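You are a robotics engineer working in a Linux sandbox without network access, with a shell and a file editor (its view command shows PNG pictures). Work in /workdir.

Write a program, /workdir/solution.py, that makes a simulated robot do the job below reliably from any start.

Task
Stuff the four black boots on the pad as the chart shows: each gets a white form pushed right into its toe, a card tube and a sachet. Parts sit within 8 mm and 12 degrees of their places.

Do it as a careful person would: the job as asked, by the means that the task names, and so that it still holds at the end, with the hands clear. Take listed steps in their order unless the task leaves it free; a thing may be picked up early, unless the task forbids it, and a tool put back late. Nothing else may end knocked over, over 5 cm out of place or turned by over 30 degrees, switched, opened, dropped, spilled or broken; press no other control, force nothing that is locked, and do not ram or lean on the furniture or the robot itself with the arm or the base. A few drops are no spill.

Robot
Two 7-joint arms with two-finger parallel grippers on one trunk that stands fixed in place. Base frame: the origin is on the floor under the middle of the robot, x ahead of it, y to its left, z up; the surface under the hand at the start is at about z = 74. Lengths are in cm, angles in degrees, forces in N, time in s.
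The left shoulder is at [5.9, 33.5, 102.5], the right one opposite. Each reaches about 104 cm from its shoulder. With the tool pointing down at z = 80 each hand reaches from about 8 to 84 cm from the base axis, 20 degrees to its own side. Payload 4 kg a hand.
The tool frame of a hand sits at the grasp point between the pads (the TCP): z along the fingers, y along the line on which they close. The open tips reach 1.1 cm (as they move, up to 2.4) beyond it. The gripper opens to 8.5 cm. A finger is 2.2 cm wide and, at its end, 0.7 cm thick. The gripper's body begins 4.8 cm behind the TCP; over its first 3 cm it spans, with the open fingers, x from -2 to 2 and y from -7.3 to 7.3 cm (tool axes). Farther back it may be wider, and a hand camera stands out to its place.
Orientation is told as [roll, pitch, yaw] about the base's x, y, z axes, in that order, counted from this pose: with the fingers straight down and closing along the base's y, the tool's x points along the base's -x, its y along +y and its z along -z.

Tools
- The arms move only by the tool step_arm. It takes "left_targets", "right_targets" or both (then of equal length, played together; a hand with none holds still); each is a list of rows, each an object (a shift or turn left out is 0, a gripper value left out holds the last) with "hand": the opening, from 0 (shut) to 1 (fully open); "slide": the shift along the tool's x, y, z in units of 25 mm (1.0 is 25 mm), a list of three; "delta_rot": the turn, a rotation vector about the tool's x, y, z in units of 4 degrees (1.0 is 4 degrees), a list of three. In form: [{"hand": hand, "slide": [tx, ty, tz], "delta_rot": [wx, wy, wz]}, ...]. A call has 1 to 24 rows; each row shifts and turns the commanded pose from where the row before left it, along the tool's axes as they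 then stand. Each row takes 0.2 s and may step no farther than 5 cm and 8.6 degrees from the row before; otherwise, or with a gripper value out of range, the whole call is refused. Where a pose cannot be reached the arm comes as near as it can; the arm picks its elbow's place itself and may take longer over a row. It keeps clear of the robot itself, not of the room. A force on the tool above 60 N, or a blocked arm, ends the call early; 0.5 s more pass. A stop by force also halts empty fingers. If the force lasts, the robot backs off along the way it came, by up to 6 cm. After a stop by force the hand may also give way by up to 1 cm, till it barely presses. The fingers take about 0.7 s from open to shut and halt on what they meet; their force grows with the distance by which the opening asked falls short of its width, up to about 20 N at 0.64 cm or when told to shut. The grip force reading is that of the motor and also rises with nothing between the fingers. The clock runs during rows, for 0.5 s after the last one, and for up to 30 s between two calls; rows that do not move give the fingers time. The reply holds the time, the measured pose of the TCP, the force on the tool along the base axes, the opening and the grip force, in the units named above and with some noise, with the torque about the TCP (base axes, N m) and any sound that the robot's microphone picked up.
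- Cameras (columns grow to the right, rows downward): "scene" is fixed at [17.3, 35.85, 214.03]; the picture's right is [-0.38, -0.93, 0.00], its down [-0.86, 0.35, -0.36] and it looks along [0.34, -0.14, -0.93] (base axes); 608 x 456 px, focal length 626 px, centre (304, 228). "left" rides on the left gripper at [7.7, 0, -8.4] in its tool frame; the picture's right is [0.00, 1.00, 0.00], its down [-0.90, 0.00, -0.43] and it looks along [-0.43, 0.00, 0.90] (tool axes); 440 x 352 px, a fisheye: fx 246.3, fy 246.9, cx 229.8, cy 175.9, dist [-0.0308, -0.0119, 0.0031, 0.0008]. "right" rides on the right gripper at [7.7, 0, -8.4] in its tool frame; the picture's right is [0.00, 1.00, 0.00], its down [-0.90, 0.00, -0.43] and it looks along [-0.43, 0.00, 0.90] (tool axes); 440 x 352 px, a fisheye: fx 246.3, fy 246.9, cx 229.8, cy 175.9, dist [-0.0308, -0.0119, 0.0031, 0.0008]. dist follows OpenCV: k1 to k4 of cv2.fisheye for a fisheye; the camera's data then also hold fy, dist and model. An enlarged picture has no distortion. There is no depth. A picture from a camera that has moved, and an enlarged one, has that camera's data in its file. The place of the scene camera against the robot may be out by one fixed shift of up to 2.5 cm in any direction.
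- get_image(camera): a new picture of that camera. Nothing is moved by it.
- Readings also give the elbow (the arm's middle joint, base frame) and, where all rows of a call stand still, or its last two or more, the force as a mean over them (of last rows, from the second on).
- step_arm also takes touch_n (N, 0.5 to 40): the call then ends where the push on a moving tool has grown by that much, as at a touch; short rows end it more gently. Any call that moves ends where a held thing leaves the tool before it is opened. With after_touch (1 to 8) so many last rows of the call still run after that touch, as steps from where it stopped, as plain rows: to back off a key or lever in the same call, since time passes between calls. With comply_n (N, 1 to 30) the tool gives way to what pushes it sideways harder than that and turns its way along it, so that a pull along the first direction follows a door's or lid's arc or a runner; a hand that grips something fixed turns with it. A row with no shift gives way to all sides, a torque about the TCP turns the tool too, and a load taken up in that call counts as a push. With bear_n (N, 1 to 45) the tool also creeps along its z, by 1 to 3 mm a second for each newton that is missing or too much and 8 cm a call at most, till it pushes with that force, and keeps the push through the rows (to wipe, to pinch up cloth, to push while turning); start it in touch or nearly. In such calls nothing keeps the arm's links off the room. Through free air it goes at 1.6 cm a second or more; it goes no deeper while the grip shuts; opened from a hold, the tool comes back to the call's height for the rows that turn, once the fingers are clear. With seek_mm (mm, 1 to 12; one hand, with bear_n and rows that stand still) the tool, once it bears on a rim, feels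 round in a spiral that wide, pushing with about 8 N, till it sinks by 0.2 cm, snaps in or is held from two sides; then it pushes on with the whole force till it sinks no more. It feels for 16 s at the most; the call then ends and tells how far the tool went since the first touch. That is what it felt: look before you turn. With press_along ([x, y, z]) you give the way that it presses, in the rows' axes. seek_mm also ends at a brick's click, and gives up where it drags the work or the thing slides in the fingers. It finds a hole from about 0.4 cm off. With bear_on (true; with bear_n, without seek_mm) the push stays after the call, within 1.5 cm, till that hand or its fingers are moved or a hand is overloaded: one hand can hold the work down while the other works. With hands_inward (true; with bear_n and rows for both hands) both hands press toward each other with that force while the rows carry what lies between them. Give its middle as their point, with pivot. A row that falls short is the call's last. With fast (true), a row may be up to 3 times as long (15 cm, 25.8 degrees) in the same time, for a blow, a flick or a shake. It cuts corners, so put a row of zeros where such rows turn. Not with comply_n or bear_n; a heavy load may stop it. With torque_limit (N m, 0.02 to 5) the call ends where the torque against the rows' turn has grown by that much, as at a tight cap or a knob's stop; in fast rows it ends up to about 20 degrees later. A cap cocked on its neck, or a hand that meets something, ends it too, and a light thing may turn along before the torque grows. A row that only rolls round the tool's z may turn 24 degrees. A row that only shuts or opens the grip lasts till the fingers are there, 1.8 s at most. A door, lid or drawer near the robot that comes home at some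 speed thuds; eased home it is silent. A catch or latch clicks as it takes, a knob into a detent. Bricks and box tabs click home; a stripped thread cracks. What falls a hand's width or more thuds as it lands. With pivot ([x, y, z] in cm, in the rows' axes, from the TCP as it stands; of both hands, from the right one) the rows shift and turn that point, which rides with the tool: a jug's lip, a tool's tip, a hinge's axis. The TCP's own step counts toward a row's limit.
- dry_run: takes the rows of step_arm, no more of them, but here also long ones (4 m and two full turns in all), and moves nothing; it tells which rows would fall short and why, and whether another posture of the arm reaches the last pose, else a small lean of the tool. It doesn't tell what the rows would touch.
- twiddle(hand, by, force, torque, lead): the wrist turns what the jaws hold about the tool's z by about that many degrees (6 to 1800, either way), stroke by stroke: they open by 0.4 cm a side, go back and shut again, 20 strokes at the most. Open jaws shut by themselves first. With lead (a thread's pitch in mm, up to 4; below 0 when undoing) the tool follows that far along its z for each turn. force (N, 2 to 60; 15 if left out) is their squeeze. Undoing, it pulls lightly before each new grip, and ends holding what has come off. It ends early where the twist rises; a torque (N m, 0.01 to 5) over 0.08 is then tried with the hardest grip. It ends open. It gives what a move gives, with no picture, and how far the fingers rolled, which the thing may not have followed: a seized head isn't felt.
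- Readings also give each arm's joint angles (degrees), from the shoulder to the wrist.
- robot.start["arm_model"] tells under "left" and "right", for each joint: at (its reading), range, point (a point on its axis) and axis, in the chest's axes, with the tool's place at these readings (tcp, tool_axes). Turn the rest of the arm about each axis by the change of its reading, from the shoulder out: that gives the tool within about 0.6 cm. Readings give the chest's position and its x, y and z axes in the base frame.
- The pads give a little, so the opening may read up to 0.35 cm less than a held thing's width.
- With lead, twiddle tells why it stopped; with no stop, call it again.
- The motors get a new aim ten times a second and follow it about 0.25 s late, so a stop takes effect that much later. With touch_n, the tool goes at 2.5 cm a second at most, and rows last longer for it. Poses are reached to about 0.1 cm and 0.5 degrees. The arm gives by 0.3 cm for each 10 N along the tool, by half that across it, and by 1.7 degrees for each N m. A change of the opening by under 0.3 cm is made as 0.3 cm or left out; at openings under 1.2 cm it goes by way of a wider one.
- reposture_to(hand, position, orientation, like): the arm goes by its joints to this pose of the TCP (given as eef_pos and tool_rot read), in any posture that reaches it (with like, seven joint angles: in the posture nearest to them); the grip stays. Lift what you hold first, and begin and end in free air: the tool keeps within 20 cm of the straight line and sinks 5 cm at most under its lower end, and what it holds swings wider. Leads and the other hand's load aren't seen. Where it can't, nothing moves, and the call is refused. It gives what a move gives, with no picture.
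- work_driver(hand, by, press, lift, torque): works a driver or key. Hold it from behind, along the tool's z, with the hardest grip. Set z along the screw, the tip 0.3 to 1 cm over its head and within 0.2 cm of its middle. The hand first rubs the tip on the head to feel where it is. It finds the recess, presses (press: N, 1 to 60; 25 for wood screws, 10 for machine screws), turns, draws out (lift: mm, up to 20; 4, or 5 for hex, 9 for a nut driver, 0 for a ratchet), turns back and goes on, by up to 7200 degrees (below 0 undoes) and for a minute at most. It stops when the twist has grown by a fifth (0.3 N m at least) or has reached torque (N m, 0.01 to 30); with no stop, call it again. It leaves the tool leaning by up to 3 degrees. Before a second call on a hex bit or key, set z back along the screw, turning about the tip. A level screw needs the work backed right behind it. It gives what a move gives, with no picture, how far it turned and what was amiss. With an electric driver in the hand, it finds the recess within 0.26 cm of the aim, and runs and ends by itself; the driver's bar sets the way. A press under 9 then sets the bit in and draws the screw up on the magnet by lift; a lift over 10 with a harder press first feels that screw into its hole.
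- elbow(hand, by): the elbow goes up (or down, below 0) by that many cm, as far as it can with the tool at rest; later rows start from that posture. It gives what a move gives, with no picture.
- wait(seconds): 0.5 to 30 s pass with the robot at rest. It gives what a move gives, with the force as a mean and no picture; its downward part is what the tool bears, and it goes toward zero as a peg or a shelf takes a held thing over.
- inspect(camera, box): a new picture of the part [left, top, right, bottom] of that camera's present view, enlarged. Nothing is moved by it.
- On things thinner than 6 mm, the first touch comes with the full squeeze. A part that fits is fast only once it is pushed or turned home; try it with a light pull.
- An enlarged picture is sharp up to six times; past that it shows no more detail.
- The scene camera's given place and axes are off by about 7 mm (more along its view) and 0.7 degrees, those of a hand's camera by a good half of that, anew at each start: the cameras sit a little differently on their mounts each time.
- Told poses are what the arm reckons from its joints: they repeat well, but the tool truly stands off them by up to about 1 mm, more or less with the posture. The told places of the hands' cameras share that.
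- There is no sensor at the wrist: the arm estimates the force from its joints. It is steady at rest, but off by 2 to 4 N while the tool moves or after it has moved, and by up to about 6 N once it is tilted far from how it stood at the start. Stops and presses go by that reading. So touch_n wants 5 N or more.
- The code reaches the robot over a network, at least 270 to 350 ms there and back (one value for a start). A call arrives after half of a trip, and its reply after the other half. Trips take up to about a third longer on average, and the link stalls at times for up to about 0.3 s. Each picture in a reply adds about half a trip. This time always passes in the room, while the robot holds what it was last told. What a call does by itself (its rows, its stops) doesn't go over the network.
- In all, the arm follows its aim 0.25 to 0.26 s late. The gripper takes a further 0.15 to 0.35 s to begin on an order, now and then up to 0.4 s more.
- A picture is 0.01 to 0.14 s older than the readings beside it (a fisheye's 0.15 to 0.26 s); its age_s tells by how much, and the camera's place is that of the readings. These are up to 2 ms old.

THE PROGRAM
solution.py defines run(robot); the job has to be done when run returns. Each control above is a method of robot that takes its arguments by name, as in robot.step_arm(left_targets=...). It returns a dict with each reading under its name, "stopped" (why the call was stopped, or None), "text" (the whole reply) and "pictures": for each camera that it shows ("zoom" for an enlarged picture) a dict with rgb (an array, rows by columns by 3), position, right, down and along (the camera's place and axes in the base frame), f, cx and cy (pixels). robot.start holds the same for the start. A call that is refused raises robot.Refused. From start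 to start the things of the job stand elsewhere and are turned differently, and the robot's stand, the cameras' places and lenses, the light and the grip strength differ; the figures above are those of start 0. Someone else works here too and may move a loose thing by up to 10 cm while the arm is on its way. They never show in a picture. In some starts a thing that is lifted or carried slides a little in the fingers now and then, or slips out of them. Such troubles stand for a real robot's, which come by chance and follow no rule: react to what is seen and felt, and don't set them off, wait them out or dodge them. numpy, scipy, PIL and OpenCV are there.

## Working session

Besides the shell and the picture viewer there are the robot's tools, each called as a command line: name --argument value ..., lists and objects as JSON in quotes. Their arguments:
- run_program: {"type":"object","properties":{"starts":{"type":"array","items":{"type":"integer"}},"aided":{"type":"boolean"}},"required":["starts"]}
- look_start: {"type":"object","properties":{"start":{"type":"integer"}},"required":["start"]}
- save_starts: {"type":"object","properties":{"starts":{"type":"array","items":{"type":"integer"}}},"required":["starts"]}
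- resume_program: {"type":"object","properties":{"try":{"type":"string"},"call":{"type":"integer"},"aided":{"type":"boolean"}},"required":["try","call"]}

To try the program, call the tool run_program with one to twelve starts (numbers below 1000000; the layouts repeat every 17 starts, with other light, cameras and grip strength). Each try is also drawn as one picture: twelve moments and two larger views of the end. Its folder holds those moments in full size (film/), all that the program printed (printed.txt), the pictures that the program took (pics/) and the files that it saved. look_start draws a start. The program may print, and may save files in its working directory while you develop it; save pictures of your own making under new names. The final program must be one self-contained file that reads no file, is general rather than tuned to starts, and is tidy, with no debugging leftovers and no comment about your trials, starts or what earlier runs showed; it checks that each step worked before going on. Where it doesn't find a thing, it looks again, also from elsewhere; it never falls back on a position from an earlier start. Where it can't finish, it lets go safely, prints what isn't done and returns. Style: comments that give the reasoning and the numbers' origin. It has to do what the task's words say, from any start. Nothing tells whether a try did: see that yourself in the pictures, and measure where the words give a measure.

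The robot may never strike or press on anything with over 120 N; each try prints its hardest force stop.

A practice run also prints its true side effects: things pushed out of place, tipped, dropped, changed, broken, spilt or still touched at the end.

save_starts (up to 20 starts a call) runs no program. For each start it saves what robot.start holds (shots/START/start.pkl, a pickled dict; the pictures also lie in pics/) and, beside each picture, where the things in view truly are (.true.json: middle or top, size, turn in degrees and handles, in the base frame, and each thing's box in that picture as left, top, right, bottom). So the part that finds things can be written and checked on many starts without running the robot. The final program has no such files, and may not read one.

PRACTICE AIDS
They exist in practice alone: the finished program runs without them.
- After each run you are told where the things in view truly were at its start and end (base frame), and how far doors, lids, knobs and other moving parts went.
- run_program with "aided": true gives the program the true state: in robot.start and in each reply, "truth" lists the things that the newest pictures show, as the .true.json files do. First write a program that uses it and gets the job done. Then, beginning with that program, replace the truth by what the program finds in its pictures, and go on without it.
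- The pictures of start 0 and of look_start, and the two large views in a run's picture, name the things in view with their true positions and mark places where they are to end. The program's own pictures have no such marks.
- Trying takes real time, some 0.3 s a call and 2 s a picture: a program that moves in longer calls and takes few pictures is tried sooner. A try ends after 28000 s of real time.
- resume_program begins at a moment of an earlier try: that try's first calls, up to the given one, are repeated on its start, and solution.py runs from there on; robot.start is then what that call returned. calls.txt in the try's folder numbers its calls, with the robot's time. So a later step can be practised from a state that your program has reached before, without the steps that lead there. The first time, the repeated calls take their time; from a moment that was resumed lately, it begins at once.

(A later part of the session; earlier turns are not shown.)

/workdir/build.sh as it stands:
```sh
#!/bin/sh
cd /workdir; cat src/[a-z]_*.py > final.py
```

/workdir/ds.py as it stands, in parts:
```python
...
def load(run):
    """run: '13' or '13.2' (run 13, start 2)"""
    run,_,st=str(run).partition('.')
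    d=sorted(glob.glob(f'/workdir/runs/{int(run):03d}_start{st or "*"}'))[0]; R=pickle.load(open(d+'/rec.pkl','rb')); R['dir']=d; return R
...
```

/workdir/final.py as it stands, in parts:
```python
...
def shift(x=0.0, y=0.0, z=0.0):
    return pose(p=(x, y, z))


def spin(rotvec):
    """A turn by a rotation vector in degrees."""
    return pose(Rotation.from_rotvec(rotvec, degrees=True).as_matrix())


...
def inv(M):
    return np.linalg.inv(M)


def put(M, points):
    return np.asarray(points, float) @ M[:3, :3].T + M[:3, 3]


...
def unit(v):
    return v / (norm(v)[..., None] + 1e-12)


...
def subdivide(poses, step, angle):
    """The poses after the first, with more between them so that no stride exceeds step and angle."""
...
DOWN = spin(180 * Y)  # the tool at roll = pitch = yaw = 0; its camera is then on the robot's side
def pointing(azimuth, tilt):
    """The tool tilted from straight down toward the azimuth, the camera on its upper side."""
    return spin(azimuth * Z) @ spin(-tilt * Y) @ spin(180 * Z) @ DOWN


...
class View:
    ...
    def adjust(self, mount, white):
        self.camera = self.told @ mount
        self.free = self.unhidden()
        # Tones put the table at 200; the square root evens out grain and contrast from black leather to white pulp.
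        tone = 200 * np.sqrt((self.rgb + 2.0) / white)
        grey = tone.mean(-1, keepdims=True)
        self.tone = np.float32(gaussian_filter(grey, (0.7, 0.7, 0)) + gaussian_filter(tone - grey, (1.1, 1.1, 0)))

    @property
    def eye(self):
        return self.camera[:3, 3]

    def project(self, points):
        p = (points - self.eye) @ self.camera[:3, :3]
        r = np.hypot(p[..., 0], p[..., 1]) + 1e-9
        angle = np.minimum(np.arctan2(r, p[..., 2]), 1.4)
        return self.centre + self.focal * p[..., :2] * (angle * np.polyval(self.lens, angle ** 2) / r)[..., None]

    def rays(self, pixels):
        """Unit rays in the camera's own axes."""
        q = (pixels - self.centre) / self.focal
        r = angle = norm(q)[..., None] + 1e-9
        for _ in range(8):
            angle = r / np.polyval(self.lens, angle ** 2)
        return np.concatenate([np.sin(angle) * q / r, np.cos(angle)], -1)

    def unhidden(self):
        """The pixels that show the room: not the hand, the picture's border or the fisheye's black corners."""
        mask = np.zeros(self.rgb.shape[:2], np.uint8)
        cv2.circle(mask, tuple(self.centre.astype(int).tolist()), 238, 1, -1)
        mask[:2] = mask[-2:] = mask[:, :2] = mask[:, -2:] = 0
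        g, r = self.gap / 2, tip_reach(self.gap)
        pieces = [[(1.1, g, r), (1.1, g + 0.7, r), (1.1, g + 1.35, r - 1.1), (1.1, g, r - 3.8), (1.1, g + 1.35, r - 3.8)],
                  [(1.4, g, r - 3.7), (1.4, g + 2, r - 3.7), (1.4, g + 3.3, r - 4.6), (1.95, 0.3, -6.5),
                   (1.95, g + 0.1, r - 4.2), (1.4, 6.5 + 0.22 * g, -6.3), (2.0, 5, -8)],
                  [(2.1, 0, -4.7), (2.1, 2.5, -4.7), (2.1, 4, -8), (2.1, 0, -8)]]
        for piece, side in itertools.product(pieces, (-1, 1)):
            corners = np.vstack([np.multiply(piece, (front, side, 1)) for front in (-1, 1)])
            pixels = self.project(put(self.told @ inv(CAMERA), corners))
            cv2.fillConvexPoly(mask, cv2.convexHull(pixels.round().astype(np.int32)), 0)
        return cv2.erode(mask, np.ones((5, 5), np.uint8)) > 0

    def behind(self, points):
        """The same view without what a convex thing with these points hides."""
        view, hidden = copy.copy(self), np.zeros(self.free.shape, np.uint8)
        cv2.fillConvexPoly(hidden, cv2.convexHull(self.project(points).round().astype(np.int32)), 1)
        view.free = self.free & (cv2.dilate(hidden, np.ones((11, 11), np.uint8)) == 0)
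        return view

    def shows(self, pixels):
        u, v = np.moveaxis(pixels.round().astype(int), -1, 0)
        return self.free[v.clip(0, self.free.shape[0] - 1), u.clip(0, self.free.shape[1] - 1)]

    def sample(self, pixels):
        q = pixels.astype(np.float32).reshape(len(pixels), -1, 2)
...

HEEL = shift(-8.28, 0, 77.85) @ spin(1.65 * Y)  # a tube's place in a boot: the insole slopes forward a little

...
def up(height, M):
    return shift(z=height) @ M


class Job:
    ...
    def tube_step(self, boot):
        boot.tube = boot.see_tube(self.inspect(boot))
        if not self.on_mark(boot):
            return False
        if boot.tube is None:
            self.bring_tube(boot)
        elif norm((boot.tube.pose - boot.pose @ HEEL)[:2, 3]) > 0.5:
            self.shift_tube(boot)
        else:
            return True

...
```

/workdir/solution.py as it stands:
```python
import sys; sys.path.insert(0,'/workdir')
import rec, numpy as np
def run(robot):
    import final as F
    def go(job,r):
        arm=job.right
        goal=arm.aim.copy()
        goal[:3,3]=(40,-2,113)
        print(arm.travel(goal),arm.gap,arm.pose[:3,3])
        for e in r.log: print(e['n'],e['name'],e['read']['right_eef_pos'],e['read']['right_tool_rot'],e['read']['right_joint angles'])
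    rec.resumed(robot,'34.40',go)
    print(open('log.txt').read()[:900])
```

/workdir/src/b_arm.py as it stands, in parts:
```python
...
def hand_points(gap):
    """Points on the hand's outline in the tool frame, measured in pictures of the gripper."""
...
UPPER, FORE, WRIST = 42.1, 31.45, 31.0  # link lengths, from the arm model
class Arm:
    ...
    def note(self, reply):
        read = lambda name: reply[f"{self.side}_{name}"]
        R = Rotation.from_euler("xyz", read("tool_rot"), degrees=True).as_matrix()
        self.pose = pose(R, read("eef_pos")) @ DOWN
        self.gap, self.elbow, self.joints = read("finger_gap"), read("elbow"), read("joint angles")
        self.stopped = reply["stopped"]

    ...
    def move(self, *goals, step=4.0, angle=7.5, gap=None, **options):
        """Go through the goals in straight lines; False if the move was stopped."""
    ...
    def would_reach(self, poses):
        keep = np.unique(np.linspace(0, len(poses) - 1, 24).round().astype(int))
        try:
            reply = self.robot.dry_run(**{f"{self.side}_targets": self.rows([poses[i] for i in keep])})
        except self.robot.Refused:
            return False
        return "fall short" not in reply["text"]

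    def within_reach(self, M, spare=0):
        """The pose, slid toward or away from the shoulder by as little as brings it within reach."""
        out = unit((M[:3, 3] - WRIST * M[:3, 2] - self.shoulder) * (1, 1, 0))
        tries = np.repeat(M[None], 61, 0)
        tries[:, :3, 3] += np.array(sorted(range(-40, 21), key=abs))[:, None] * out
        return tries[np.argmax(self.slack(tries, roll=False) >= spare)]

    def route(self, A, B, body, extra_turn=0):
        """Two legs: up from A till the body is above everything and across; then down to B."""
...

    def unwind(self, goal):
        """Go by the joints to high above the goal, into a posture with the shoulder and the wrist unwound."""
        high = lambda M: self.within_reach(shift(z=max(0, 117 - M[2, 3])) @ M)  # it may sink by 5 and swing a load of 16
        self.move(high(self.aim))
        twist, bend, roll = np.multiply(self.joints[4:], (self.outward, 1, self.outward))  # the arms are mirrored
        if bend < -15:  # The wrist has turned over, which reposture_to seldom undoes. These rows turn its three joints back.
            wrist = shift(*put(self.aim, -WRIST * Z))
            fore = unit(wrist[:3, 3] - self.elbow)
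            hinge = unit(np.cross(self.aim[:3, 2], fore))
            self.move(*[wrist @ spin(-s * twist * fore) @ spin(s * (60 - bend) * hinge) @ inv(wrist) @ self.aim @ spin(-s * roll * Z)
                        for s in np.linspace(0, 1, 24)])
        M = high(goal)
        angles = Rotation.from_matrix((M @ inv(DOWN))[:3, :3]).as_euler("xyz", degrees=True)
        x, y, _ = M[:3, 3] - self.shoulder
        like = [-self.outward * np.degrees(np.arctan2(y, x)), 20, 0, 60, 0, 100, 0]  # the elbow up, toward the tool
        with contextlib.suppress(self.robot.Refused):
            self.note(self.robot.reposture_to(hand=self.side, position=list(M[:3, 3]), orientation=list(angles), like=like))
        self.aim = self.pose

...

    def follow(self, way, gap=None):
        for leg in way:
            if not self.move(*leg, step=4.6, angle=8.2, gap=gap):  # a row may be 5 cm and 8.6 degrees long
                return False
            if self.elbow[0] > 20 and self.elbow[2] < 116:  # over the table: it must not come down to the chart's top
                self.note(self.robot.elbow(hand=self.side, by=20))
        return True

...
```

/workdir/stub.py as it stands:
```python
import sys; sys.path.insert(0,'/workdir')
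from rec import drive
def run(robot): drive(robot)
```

```bash
cd /workdir; python - <<'E'
p='/workdir/src/b_arm.py'; s=open(p).read()
a=s.index('    def unwind'); b=s.index('    def follow')
s=s[:a]+'''    def high(self, M):
        return self.within_reach(shift(z=max(0, 117 - M[2, 3])) @ M)  # room to sink by 5 and to swing a load of 16

    def right_wrist(self):
        """A wrist that has turned over runs into its limits. These rows turn its three joints back, high up."""
        twist, bend, roll = np.multiply(self.joints[4:], (self.outward, 1, self.outward))  # the arms are mirrored
        if bend < -15 and abs(twist) > 90 and self.move(self.high(self.aim)):
            twist, bend, roll = np.multiply(self.joints[4:], (self.outward, 1, self.outward))
            wrist = shift(*put(self.aim, -WRIST * Z))
            fore = unit(wrist[:3, 3] - self.elbow)
            hinge = unit(np.cross(self.aim[:3, 2], fore))
            self.move(*[self.high(wrist @ spin(-s * twist * fore) @ spin(s * (60 - bend) * hinge) @ inv(wrist)
                                  @ self.aim @ spin(-s * roll * Z)) for s in np.linspace(0, 1, 24)])

    def unwind(self, goal):
        """Go by the joints to high above the goal, into a posture with the shoulder and the wrist unwound."""
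        self.move(self.high(self.aim))
        self.right_wrist()
        M = self.high(goal)
        angles = Rotation.from_matrix((M @ inv(DOWN))[:3, :3]).as_euler("xyz", degrees=True)
        x, y, _ = M[:3, 3] - self.shoulder
        like = [-self.outward * np.degrees(np.arctan2(y, x)), 20, 0, 60, 0, 100, 0]  # the elbow up, toward the tool
        with contextlib.suppress(self.robot.Refused):
            self.note(self.robot.reposture_to(hand=self.side, position=list(M[:3, 3]), orientation=list(angles), like=like))
        self.aim = self.pose

    def finds_way(self, goal, gap=None, then=()):
        """A way over the top of everything to a posture from which the poses in then are in reach too, or None."""
        body = hand_points(self.gap if gap is None else gap)
        if self.load:
            body = np.vstack([body, put(self.load.in_hand, self.load.hull)])
        ahead = shift(42, self.shoulder[1]) @ pointing(0, 0)  # the upper arm is upright there, so it unwinds freely
        for start in (None, ahead, goal):
            if start is not None:
                self.unwind(start)
            for extra_turn in (0, 360):
                way = self.route(self.aim, goal, body, extra_turn)
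                if self.would_reach(sum(way, []) + subdivide([goal, *then], 3, 7.5)):
                    return way

'''+s[b:]
open(p,'w').write(s)
E
python - <<'E'
p='/workdir/src/b_arm.py'; s=open(p).read()
a=s.index('    def high'); b=s.index('    def follow')
s=s[:a]+'''    @property
    def turned_over(self):
        """Whether the wrist is twisted half round and bent backward. It then soon runs into its limits."""
        return abs(self.joints[4]) > 90 and self.joints[5] < -15

    def unwind(self, goal):
        """Go by the joints to high above the goal, into a posture with the shoulder and the wrist unwound."""
        high = lambda M: self.within_reach(shift(z=max(0, 117 - M[2, 3])) @ M)  # it may sink by 5 and swing a load of 16
        self.move(high(self.aim))
        if self.turned_over:  # reposture_to seldom finds a way out of that, so rows turn the wrist's three joints back
            twist, bend, roll = np.multiply(self.joints[4:], (self.outward, 1, self.outward))
            wrist = shift(*put(self.aim, -WRIST * Z))
            fore = unit(wrist[:3, 3] - self.elbow)
            hinge = unit(np.cross(self.aim[:3, 2], fore))
            self.move(*[high(wrist @ spin(-s * twist * fore) @ spin(s * (60 - bend) * hinge) @ inv(wrist)
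                             @ self.aim @ spin(-s * roll * Z)) for s in np.linspace(0, 1, 24)])
        M = high(goal)
        angles = Rotation.from_matrix((M @ inv(DOWN))[:3, :3]).as_euler("xyz", degrees=True)
        x, y, _ = M[:3, 3] - self.shoulder
        like = [-self.outward * np.degrees(np.arctan2(y, x)), 20, 0, 60, 0, 100, 0]  # the elbow up, toward the tool
        with contextlib.suppress(self.robot.Refused):
            self.note(self.robot.reposture_to(hand=self.side, position=list(M[:3, 3]), orientation=list(angles), like=like))
        self.aim = self.pose

    def finds_way(self, goal, gap=None, then=()):
        """A way over the top of everything to a posture from which the poses in then are in reach too, or None."""
        body = hand_points(self.gap if gap is None else gap)
        if self.load:
            body = np.vstack([body, put(self.load.in_hand, self.load.hull)])
        ahead = shift(42, self.shoulder[1]) @ pointing(0, 0)  # the upper arm is upright there, so it unwinds freely
        for start in (ahead, goal) if self.turned_over and not self.load else (None, ahead, goal):
            if start is not None:
                self.unwind(start)
            for extra_turn in (0, 360):
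                way = self.route(self.aim, goal, body, extra_turn)
                if self.would_reach(sum(way, []) + subdivide([goal, *then], 3, 7.5)):
                    return way

'''+s[b:]
open(p,'w').write(s)
E
./build.sh; cat exp2.py
```

```text
"""dev: the real job on some boots, with deliberate releases"""
from final import *
import final as F
def dropper(job,r,faults):
    take=job.take; rng=np.random.default_rng(int(abs(r.start['left_eef_pos'][0])*100))
    def t(arm,thing,lift):
        take(arm,thing,lift)
        if faults.get(thing.name) and thing not in [b.tube for b in job.boots] and not getattr(thing,'again',0) and not job.__dict__.get('cool'):
            h,tilt,aside=faults[thing.name].pop(0); a=rng.uniform(0,360); job.cool=1
            p=arm.aim[:3,3]; M=shift(*p+(aside*cos(a),aside*sin(a),h))@spin(tilt*np.array([cos(a),sin(a),0]))@shift(*-p)@arm.aim
            arm.move(up(h,arm.aim),M); arm.grip(thing.grip.release+1); arm.grip(thing.grip.squeeze); r.say('DROPPED',thing.name,h,tilt,aside)
            job.carry(arm,True)
    job.take=t
def steps(job,r,step,boots):
    for b in boots:
        job.cool=0; ok=job.persist(step,b); r.say('RESULT',step.__name__,ok,'t',r.last['t'])
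def go(job,r):
    dropper(job,r,dict(tube=[(5,18,0),(8,18,0)],sachet=[(2,0,9),(3,10,4)]))
    job.take_stock()
    steps(job,r,job.tube_step,job.boots[:2]); steps(job,r,job.sachet_step,job.boots[:2])
def forms(job,r):
    dropper(job,r,dict(form=[(8,0,0),(14,20,0),(12,35,0)]))
    job.take_stock()
    steps(job,r,job.form_step,job.boots[:3])
def strays(job,r):
    """data: drop each sachet, look from all sides"""
    job.take_stock(); rng=np.random.default_rng(int(abs(r.start['left_eef_pos'][0])*100)); F.spot0=F.spot
    rack=job.known(Rack)[0]; job.loose=job.boots[:0]+job.loose; v=job.look_at(rack.centre,26,[job.right]); rack.refit([v]); S=rack.sachets(v); job.loose+=S
    F.spot=lambda *a,**k: []
    for k,s in enumerate(S):
      try:
        arm,s,_=job.plan([s],FACE_GRIPS,[(0,up(10,M)) for M in s.alike()],(7,7),0.1)
        job.approach(arm,s,lambda M:up(6,M),rack); job.take(arm,s,3)
        h,aside,tilt,a=rng.uniform(0,14),rng.choice([0,0.4,1,3,7]),rng.uniform(0,10),rng.uniform(0,360)
        p=arm.aim[:3,3]; arm.move(up(h,arm.aim),shift(*p+(aside*cos(a),aside*sin(a),h))@spin(tilt*np.array([cos(3*a),sin(3*a),0]))@shift(*-p)@arm.aim); arm.let_go(3)
        arm.move(up(3,arm.aim)); r.say('DROPPED',round(h),aside,round(tilt)); job.rummage(s.centre,Sachet)
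      except Trouble as e: r.say('FAILED',e); arm.load=None; arm.grip(3); arm.move(up(6,arm.aim))
def allfaults(job,r):
    dropper(job,r,dict(form=[(8,0,0),(14,20,0),(12,35,0)],tube=[(8,18,0),(12,20,0)],sachet=[(4,0,1),(8,5,0.4),(3,10,4)]))
    job.take_stock()
    steps(job,r,job.form_step,job.boots); steps(job,r,job.tube_step,job.boots); steps(job,r,job.sachet_step,job.boots[::-1])
def shove(job,r,boot,d):
    """push a boot by its mouth with the shut fingers"""
    arm=job.use(job.left); way=[boot.pose@shift(x,y,z)@spin(90*Z)@DOWN@shift(z=-2.4) for x,y,z in ((-6,0,97),(-6,0,86),(-6+d[0],d[1],86),(-6+0.8*d[0],0.8*d[1],86),(-6+0.8*d[0],0.8*d[1],97))]
    arm.travel(way[0],0); arm.move(*way[1:],step=0.5); r.say('SHOVED',d)
def slide(job,r,boot,d,yaw):
    """move a boot off its mark, as someone else might"""
    mark,p=boot.mark,boot.pose; boot.mark=mark@flat(*d,0,yaw); job.on_mark(boot); boot.mark=mark; boot.pose=p; r.say('SLID',d,yaw)
def misplace(job,r,kind,d,yaw=0):
    for t in job.at_hand(kind): t.pose=shift(*d,0)@t.pose@spin(yaw*Z)
    r.say('MISPLACED',kind.__name__,d)
def moved(job,r):
    job.take_stock(); B=job.boots
    slide(job,r,B[3],(4,-6),-15); steps(job,r,job.form_step,B[3:])
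    f=job.at_hand(Form); f.sort(key=lambda t:t.centre[0]); f[0].pose=shift(5,-5,0)@f[0].pose@spin(20*Z); r.say('MISPLACED')
    steps(job,r,job.form_step,B[:1])
    for t in job.at_hand(Tube): t.pose=shift(-3,7,0)@t.pose
    steps(job,r,job.tube_step,[B[0],B[3]])
    slide(job,r,B[0],(5,3),10); job.at_hand(Rack)[0].pose=shift(6,-6,0)@job.at_hand(Rack)[0].pose@spin(25*Z)
    steps(job,r,job.sachet_step,[B[0]])
    for t in job.at_hand(Rack)+job.at_hand(Sachet): t.pose=shift(-4,6,0)@t.pose
    steps(job,r,job.sachet_step,[B[3]])
def faults2(job,r):
    dropper(job,r,dict(form=[(8,0,0),(14,20,0),(12,35,0)][1:],tube=[(8,18,0)],sachet=[(8,5,0.4),(3,10,4)]))
    job.take_stock(); job.loose=[t for t in job.loose if type(t) is not Form or put(inv(job.pad),t.centre)[0]>0]+[Rack(t.pose) for t in job.at_hand(Form) if put(inv(job.pad),t.centre)[0]<=0 and 0]
    steps(job,r,job.form_step,job.boots[:2]); steps(job,r,job.tube_step,job.boots); steps(job,r,job.sachet_step,job.boots[::-1])
def faults3(job,r):
    job.take_stock()
    steps(job,r,job.form_step,job.boots[:2])
    dropper(job,r,dict(form=[(14,25,0),(12,35,0)],tube=[(8,18,0)],sachet=[(8,5,0.4),(3,10,4)]))
    steps(job,r,job.form_step,job.boots[2:]); steps(job,r,job.tube_step,job.boots); steps(job,r,job.sachet_step,job.boots[::-1])
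```

```bash
cd /workdir; grep -H JUDGE runs/02[5-8]*/log.txt runs/034*/log.txt | sed 's/runs.//; s/.log.txt:\[[0-9]*\] JUDGE//; s/  */ /g' | grep -v "sachet -$" | cut -c1-150; grep -h "tube_in" runs/034*/log.txt | grep err | sed 's/  */ /g' | awk '{print $4,$5,$6,$7,$8,$9,$10,$11,$12}' | head -50
```

```text
025_start25 boot 0.3 -1 | form [0.2 0.1 0. ] t2 | tube [ 1.4 -0.2 0.6] t10 | sachet [-1. -0.3 -2.2] t90
026_start101 boot 0.0 0 | form - | tube [ 0.2 0. -0.1] t2 | sachet [-0.2 0.2 -0.1] t1
026_start24 boot 0.0 0 | form - | tube [ 0.2 0. -0.1] t2 | sachet [ 0.3 -0.2 -0.1] t2
026_start26 boot 0.0 0 | form - | tube [-0.3 0.2 -0.1] t1 | sachet [ 0.1 0. -0.1] t2
026_start30 boot 0.0 1 | form - | tube [ 0.2 0.2 -0.2] t1 | sachet [ 0. 0.3 -0.4] t31
026_start30 boot 0.1 0 | form - | tube [ 0.1 -0. -0.1] t1 | sachet [-0.2 0.4 -0.1] t19
027_start101 boot 0.1 0 | form - | tube [ 0. 0.1 -0.1] t1 | sachet [ 0. 0.4 -0.1] t1
027_start24 boot 0.0 0 | form - | tube [ 0. 0.2 -0.1] t1 | sachet [ 0. 0.2 -0.1] t1
027_start26 boot 0.0 0 | form - | tube [-0.1 0.2 -0.1] t1 | sachet [-0.1 0. -0.1] t1
028_start2 boot 0.0 0 | form - | tube [ 0.3 -0.1 -0.1] t2 | sachet [ 0.6 -0.2 -0.1] t2
028_start5 boot 0.0 0 | form - | tube [ 0.2 -0.2 -0.1] t2 | sachet [ 0.5 -0.3 -0.1] t2
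034_start38 boot 0.1 0 | form [-0.2 0.2 0. ] t2 | tube [-0.1 0. -0.1] t2 | sachet [ 0.3 0. -0.1] t2
034_start38 boot 0.0 0 | form [ 0.1 -0.1 0. ] t3 | tube [-0. -0.1 -0.1] t1 | sachet [ 0.3 0. -0.1] t2
034_start40 boot 0.0 0 | form [-0.1 -0.1 0. ] t3 | tube [-0. -0.2 -0.1] t1 | sachet [ 0.4 -0.2 -0.1] t2
034_start42 boot 0.0 0 | form - | tube [ 0.4 0. -0.1] t2 | sachet [ 0.8 0. -0.1] t2
034_start42 boot 0.0 0 | form [0.1 0.1 0. ] t3 | tube [ 0. -0.1 -0.1] t1 | sachet [ 0.4 -0.1 -0.1] t1
034_start44 boot 0.0 0 | form [-0. -0.1 0. ] t3 | tube [ 0.1 -0.1 -0.1] t1 | sachet [ 0.5 -0.1 -0.1] t2
034_start44 boot 0.0 0 | form [-0.1 0.2 0. ] t3 | tube [ 0.2 0. -0.1] t2 | sachet [ 0.5 0. -0.1] t2
034_start44 boot 0.0 0 | form [-0. 0. 0.] t3 | tube [ 0. 0. -0.1] t1 | sachet [ 0. 0.1 -0.1] t1
034_start46 boot 0.3 -2 | form [-0. 0.1 0. ] t3 | tube [-0.1 -0.2 -0.1] t1 | sachet [ 0.3 -0.1 -0.1] t2
034_start48 boot 0.0 0 | form [-0.1 0.1 0. ] t3 | tube [ 0. 0.1 -0.1] t2 | sachet [ 0.3 -0.1 -0.1] t6
034_start48 boot 0.0 0 | form [-0. 0.2 0. ] t3 | tube [ 0.3 -0.1 -0.1] t2 | sachet [-0.4 -0.1 -0.1] t2
034_start48 boot 0.0 0 | form [ 0.1 -0.1 0. ] t3 | tube [-0.1 -0.1 -0.1] t1 | sachet [ 0.3 -0.3 -0.1] t5
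[ 0.14 -0.06 -0.03] err [-0.02 -0.01] yaw 76.0
[-0.2 -0.16 -0.06] err [-0.05 0.05] yaw -74.0 tilt
[-0.05 0.03 -0.09] err [-0.07 0.11] yaw 57.0 tilt
[-0.05 0.04 -0.1 ] err [-0.05 0.1 ] yaw
[-0.04 0.03 -0.11] err [-0.04 0.09] yaw 57.0 tilt
[-0.07 0.03 0.04] err [-0.03 0.05] yaw 57.0 tilt
[-0.25 -0.14 0.08] err [-0.01 -0.02] yaw -74.0 tilt
[-0.25 -0.07 -0.08] err [-0.02 0.04] yaw -74.0 tilt
[-0.12 -0.2 0.07] err [ 0.05 -0.01] yaw -74.0
[ 0.16 -0.06 -0.09] err [-0.05 -0.04] yaw 76.0
[ 0.25 -0.01 -0.11] err [0.04 0.01] yaw 76.0
[ 0.12 -0.04 0.01] err [ 0.02 -0.05] yaw
[-0.11 0.06 0.01] err [ 0.03 -0.03] yaw 76.0
[-0.11 0.07 0.02] err [ 0.02 -0.06] yaw 76.0
[-0.09 -0.22 0.02] err [ 0.02 -0.1 ] yaw
[-0.08 0.02 0.05] err [-0.07 0.04] yaw 57.0 tilt
[-0.22 -0. 0.07] err [-0. 0.] yaw -164.0 tilt
[-0.08 0.09 0.02] err [0.01 0. ] yaw -10.0
[ 0.18 -0.09 0.04] err [ 0.01 -0.01] yaw
[-0.09 0.02 0.03] err [-0.02 0.02] yaw -103.0 tilt
[-0.09 0.02 0.03] err [-0.03 -0.01] yaw -103.0 tilt
[-0.08 0.01 0.01] err [-0.01 -0.02] yaw -103.0 tilt
[-0.11 0.02 0.03] err [-0.05 -0.01] yaw -103.0 tilt
[ 0.18 -0.09 0.04] err [0.02 0.02] yaw -137.0
[ 0.22 -0.09 0.01] err [0.07 0.03] yaw -137.0
[ 0.17 -0.09 0.05] err [ 0.03 -0.01] yaw
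[-0.12 0.07 0.07] err [ 0.01 -0.03] yaw -10.0
[-0.1 0.02 -0.07] err [ 0.03 -0.09] yaw -10.0
[-0.07 0.1 0.02] err [ 0.03 -0.01] yaw -10.0
[-0.2 -0. 0.01] err [-0. 0.04] yaw -164.0 tilt
[-0.18 -0.05 -0.1 ] err [ 0.01 -0. ]
[-0.19 -0. 0.03] err [0.02 0. ] yaw -164.0
[-0.19 -0. 0.03] err [0.01 0. ] yaw -164.0
[-0.07 0.09 0.01] err [ 0.03 -0.01] yaw -10.0
[ 0.21 -0.08 0. ] err [ 0.05 -0.01]
[-0.08 0.04 -0.01] err [0.01 0. ] yaw -103.0
[ 0.34 -0.05 0.09] err [ 0.01 -0.03] yaw
[-0.05 0.02 0.1 ] err [-0.05 0.07] yaw -96.0
[ 0.08 -0.05 0.01] err [-0. -0.08] yaw -39.0
[-0.09 -0.01 0.01] err [-0.03 -0.06] yaw 167.0 tilt
[-0.09 -0.01 0.01] err [-0.05 -0.02] yaw 167.0 tilt
[-0.09 0.01 -0.08] err [-0.05 -0. ] yaw 167.0
[-0.09 -0. 0. ] err [-0.06 -0.02] yaw 167.0
[ 0.09 -0.06 0.03] err [-0.05 0.02] yaw -39.0
[ 0.12 -0.07 0.03] err [-0.02 0.01] yaw -39.0
[ 0.09 -0.05 0.07] err [-0.04 0.03] yaw -39.0
[-0.05 0.02 0.08] err [-0.07 0.08] yaw -96.0 tilt
[-0.03 -0.02 -0.09] err [-0.06 0.04] yaw -96.0 tilt
[-0.03 0.03 0.09] err [-0.02 0.05] yaw -96.0 tilt
[ 0.33 -0.05 0.09] err [0.04 0.02] yaw -119.0
```

```bash
cd /workdir; ls start0/pics; python - <<'E'
import json,glob
f=sorted(glob.glob('shots/*/pics/*scene.true.json'))[0]; d=json.load(open(f)); print(f, type(d)); 
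for t in (d if isinstance(d,list) else d.get('things',[]))[:40]: print(t)
print(d.keys() if isinstance(d,dict) else '')
E
```

```text
000_left.json
000_left.png
000_right.json
000_right.png
000_scene.json
000_scene.png
shots/0/pics/000_scene.true.json <class 'dict'>
{'name': 'marked boot pad', 'centre': [62.2, 16.5, 74.2], 'size': [50.0, 31.0, 0.4], 'yaw': -90.0, 'tilt': 0, 'foot_top_z': [74.0, 74.4], 'box': [196, 158, 440, 346]}
{'name': 'left black boot', 'centre': [62.1, 34.7, 84.2], 'size': [26.9, 10.3, 19.7], 'yaw': 0.0, 'tilt': 0, 'foot_top_z': [74.4, 94.1], 'box': [212, 217, 273, 327]}
{'name': 'right black boot', 'centre': [62.1, 23.5, 84.2], 'size': [26.9, 10.3, 19.7], 'yaw': 0.0, 'tilt': 0, 'foot_top_z': [74.4, 94.1], 'box': [255, 202, 320, 309]}
{'name': 'left black boot', 'centre': [62.1, 9.5, 84.2], 'size': [26.9, 10.3, 19.7], 'yaw': 0.0, 'tilt': 0, 'foot_top_z': [74.4, 94.1], 'box': [312, 181, 347, 256]}
{'name': 'right black boot', 'centre': [62.1, -1.7, 84.2], 'size': [26.9, 10.3, 19.7], 'yaw': 0.0, 'tilt': 0, 'foot_top_z': [74.4, 94.1], 'box': [402, 212, 431, 261]}
{'name': 'white shoe form', 'centre': [50.1, 48.1, 78.9], 'size': [15.5, 6.9, 10.0], 'yaw': 3.0, 'tilt': 3, 'foot_top_z': [73.4, 84.3], 'box': [183, 308, 227, 373]}
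{'name': 'card tube', 'centre': [60.7, -14.5, 82.0], 'size': [5.6, 5.6, 16.0], 'yaw': 77.0, 'tilt': 0, 'foot_top_z': [74.0, 90.0], 'box': [426, 168, 463, 219]}
{'name': 'silica gel sachet', 'centre': [44.3, -16.7, 77.1], 'size': [4.0, 0.8, 5.2], 'yaw': -89.0, 'tilt': 0, 'foot_top_z': [74.5, 79.7], 'box': [470, 254, 490, 267]}
{'name': 'white shoe form', 'centre': [50.6, 61.2, 78.9], 'size': [15.5, 6.9, 10.0], 'yaw': -5.0, 'tilt': 3, 'foot_top_z': [73.4, 84.3], 'box': [130, 326, 167, 395]}
{'name': 'card tube', 'centre': [70.3, -31.4, 82.0], 'size': [5.6, 5.6, 16.0], 'yaw': -39.0, 'tilt': 0, 'foot_top_z': [74.0, 90.0], 'box': [469, 109, 511, 163]}
{'name': 'silica gel sachet', 'centre': [44.4, -23.9, 77.1], 'size': [4.0, 0.8, 5.2], 'yaw': -89.0, 'tilt': 0, 'foot_top_z': [74.5, 79.7], 'box': [498, 243, 517, 256]}
{'name': 'white shoe form', 'centre': [69.2, 47.6, 78.9], 'size': [15.5, 6.9, 10.0], 'yaw': -1.0, 'tilt': 3, 'foot_top_z': [73.4, 84.3], 'box': [163, 234, 201, 291]}
{'name': 'card tube', 'centre': [71.9, -14.5, 82.0], 'size': [5.6, 5.6, 16.0], 'yaw': 111.0, 'tilt': 0, 'foot_top_z': [74.0, 90.0], 'box': [406, 127, 441, 180]}
{'name': 'silica gel sachet', 'centre': [49.3, -16.6, 77.1], 'size': [4.0, 0.8, 5.2], 'yaw': -89.0, 'tilt': 0, 'foot_top_z': [74.5, 79.7], 'box': [460, 235, 479, 248]}
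{'name': 'white shoe form', 'centre': [79.7, 59.1, 78.9], 'size': [15.5, 6.9, 10.0], 'yaw': 7.0, 'tilt': 3, 'foot_top_z': [73.4, 84.3], 'box': [101, 214, 143, 267]}
{'name': 'card tube', 'centre': [94.4, -15.7, 82.0], 'size': [5.6, 5.6, 16.0], 'yaw': 95.0, 'tilt': 0, 'foot_top_z': [74.0, 90.0], 'box': [374, 50, 403, 107]}
dict_keys(['time_s', 'things'])
```

View /workdir/start0/pics/000_scene.png

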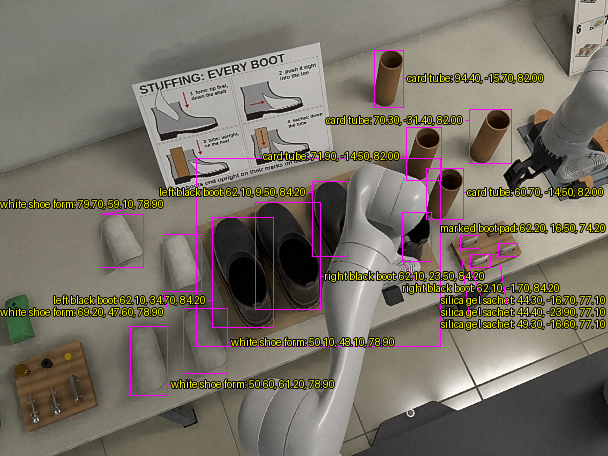

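```bash
cd /workdir; sed -i 's/HEEL = shift(-8.28, 0, 77.85)/HEEL = shift(-8.33, 0, 77.85)/' src/f_things.py; sed -i 's/boot.pose @ HEEL)\[:2, 3\]) > 0.5:/boot.pose @ HEEL)[:2, 3]) > 0.45:/' src/h_job.py; ./build.sh; cp stub.py solution.py; grep -n "0.45:" final.py
```

```text
1409:        elif norm((boot.tube.pose - boot.pose @ HEEL)[:2, 3]) > 0.45:
```

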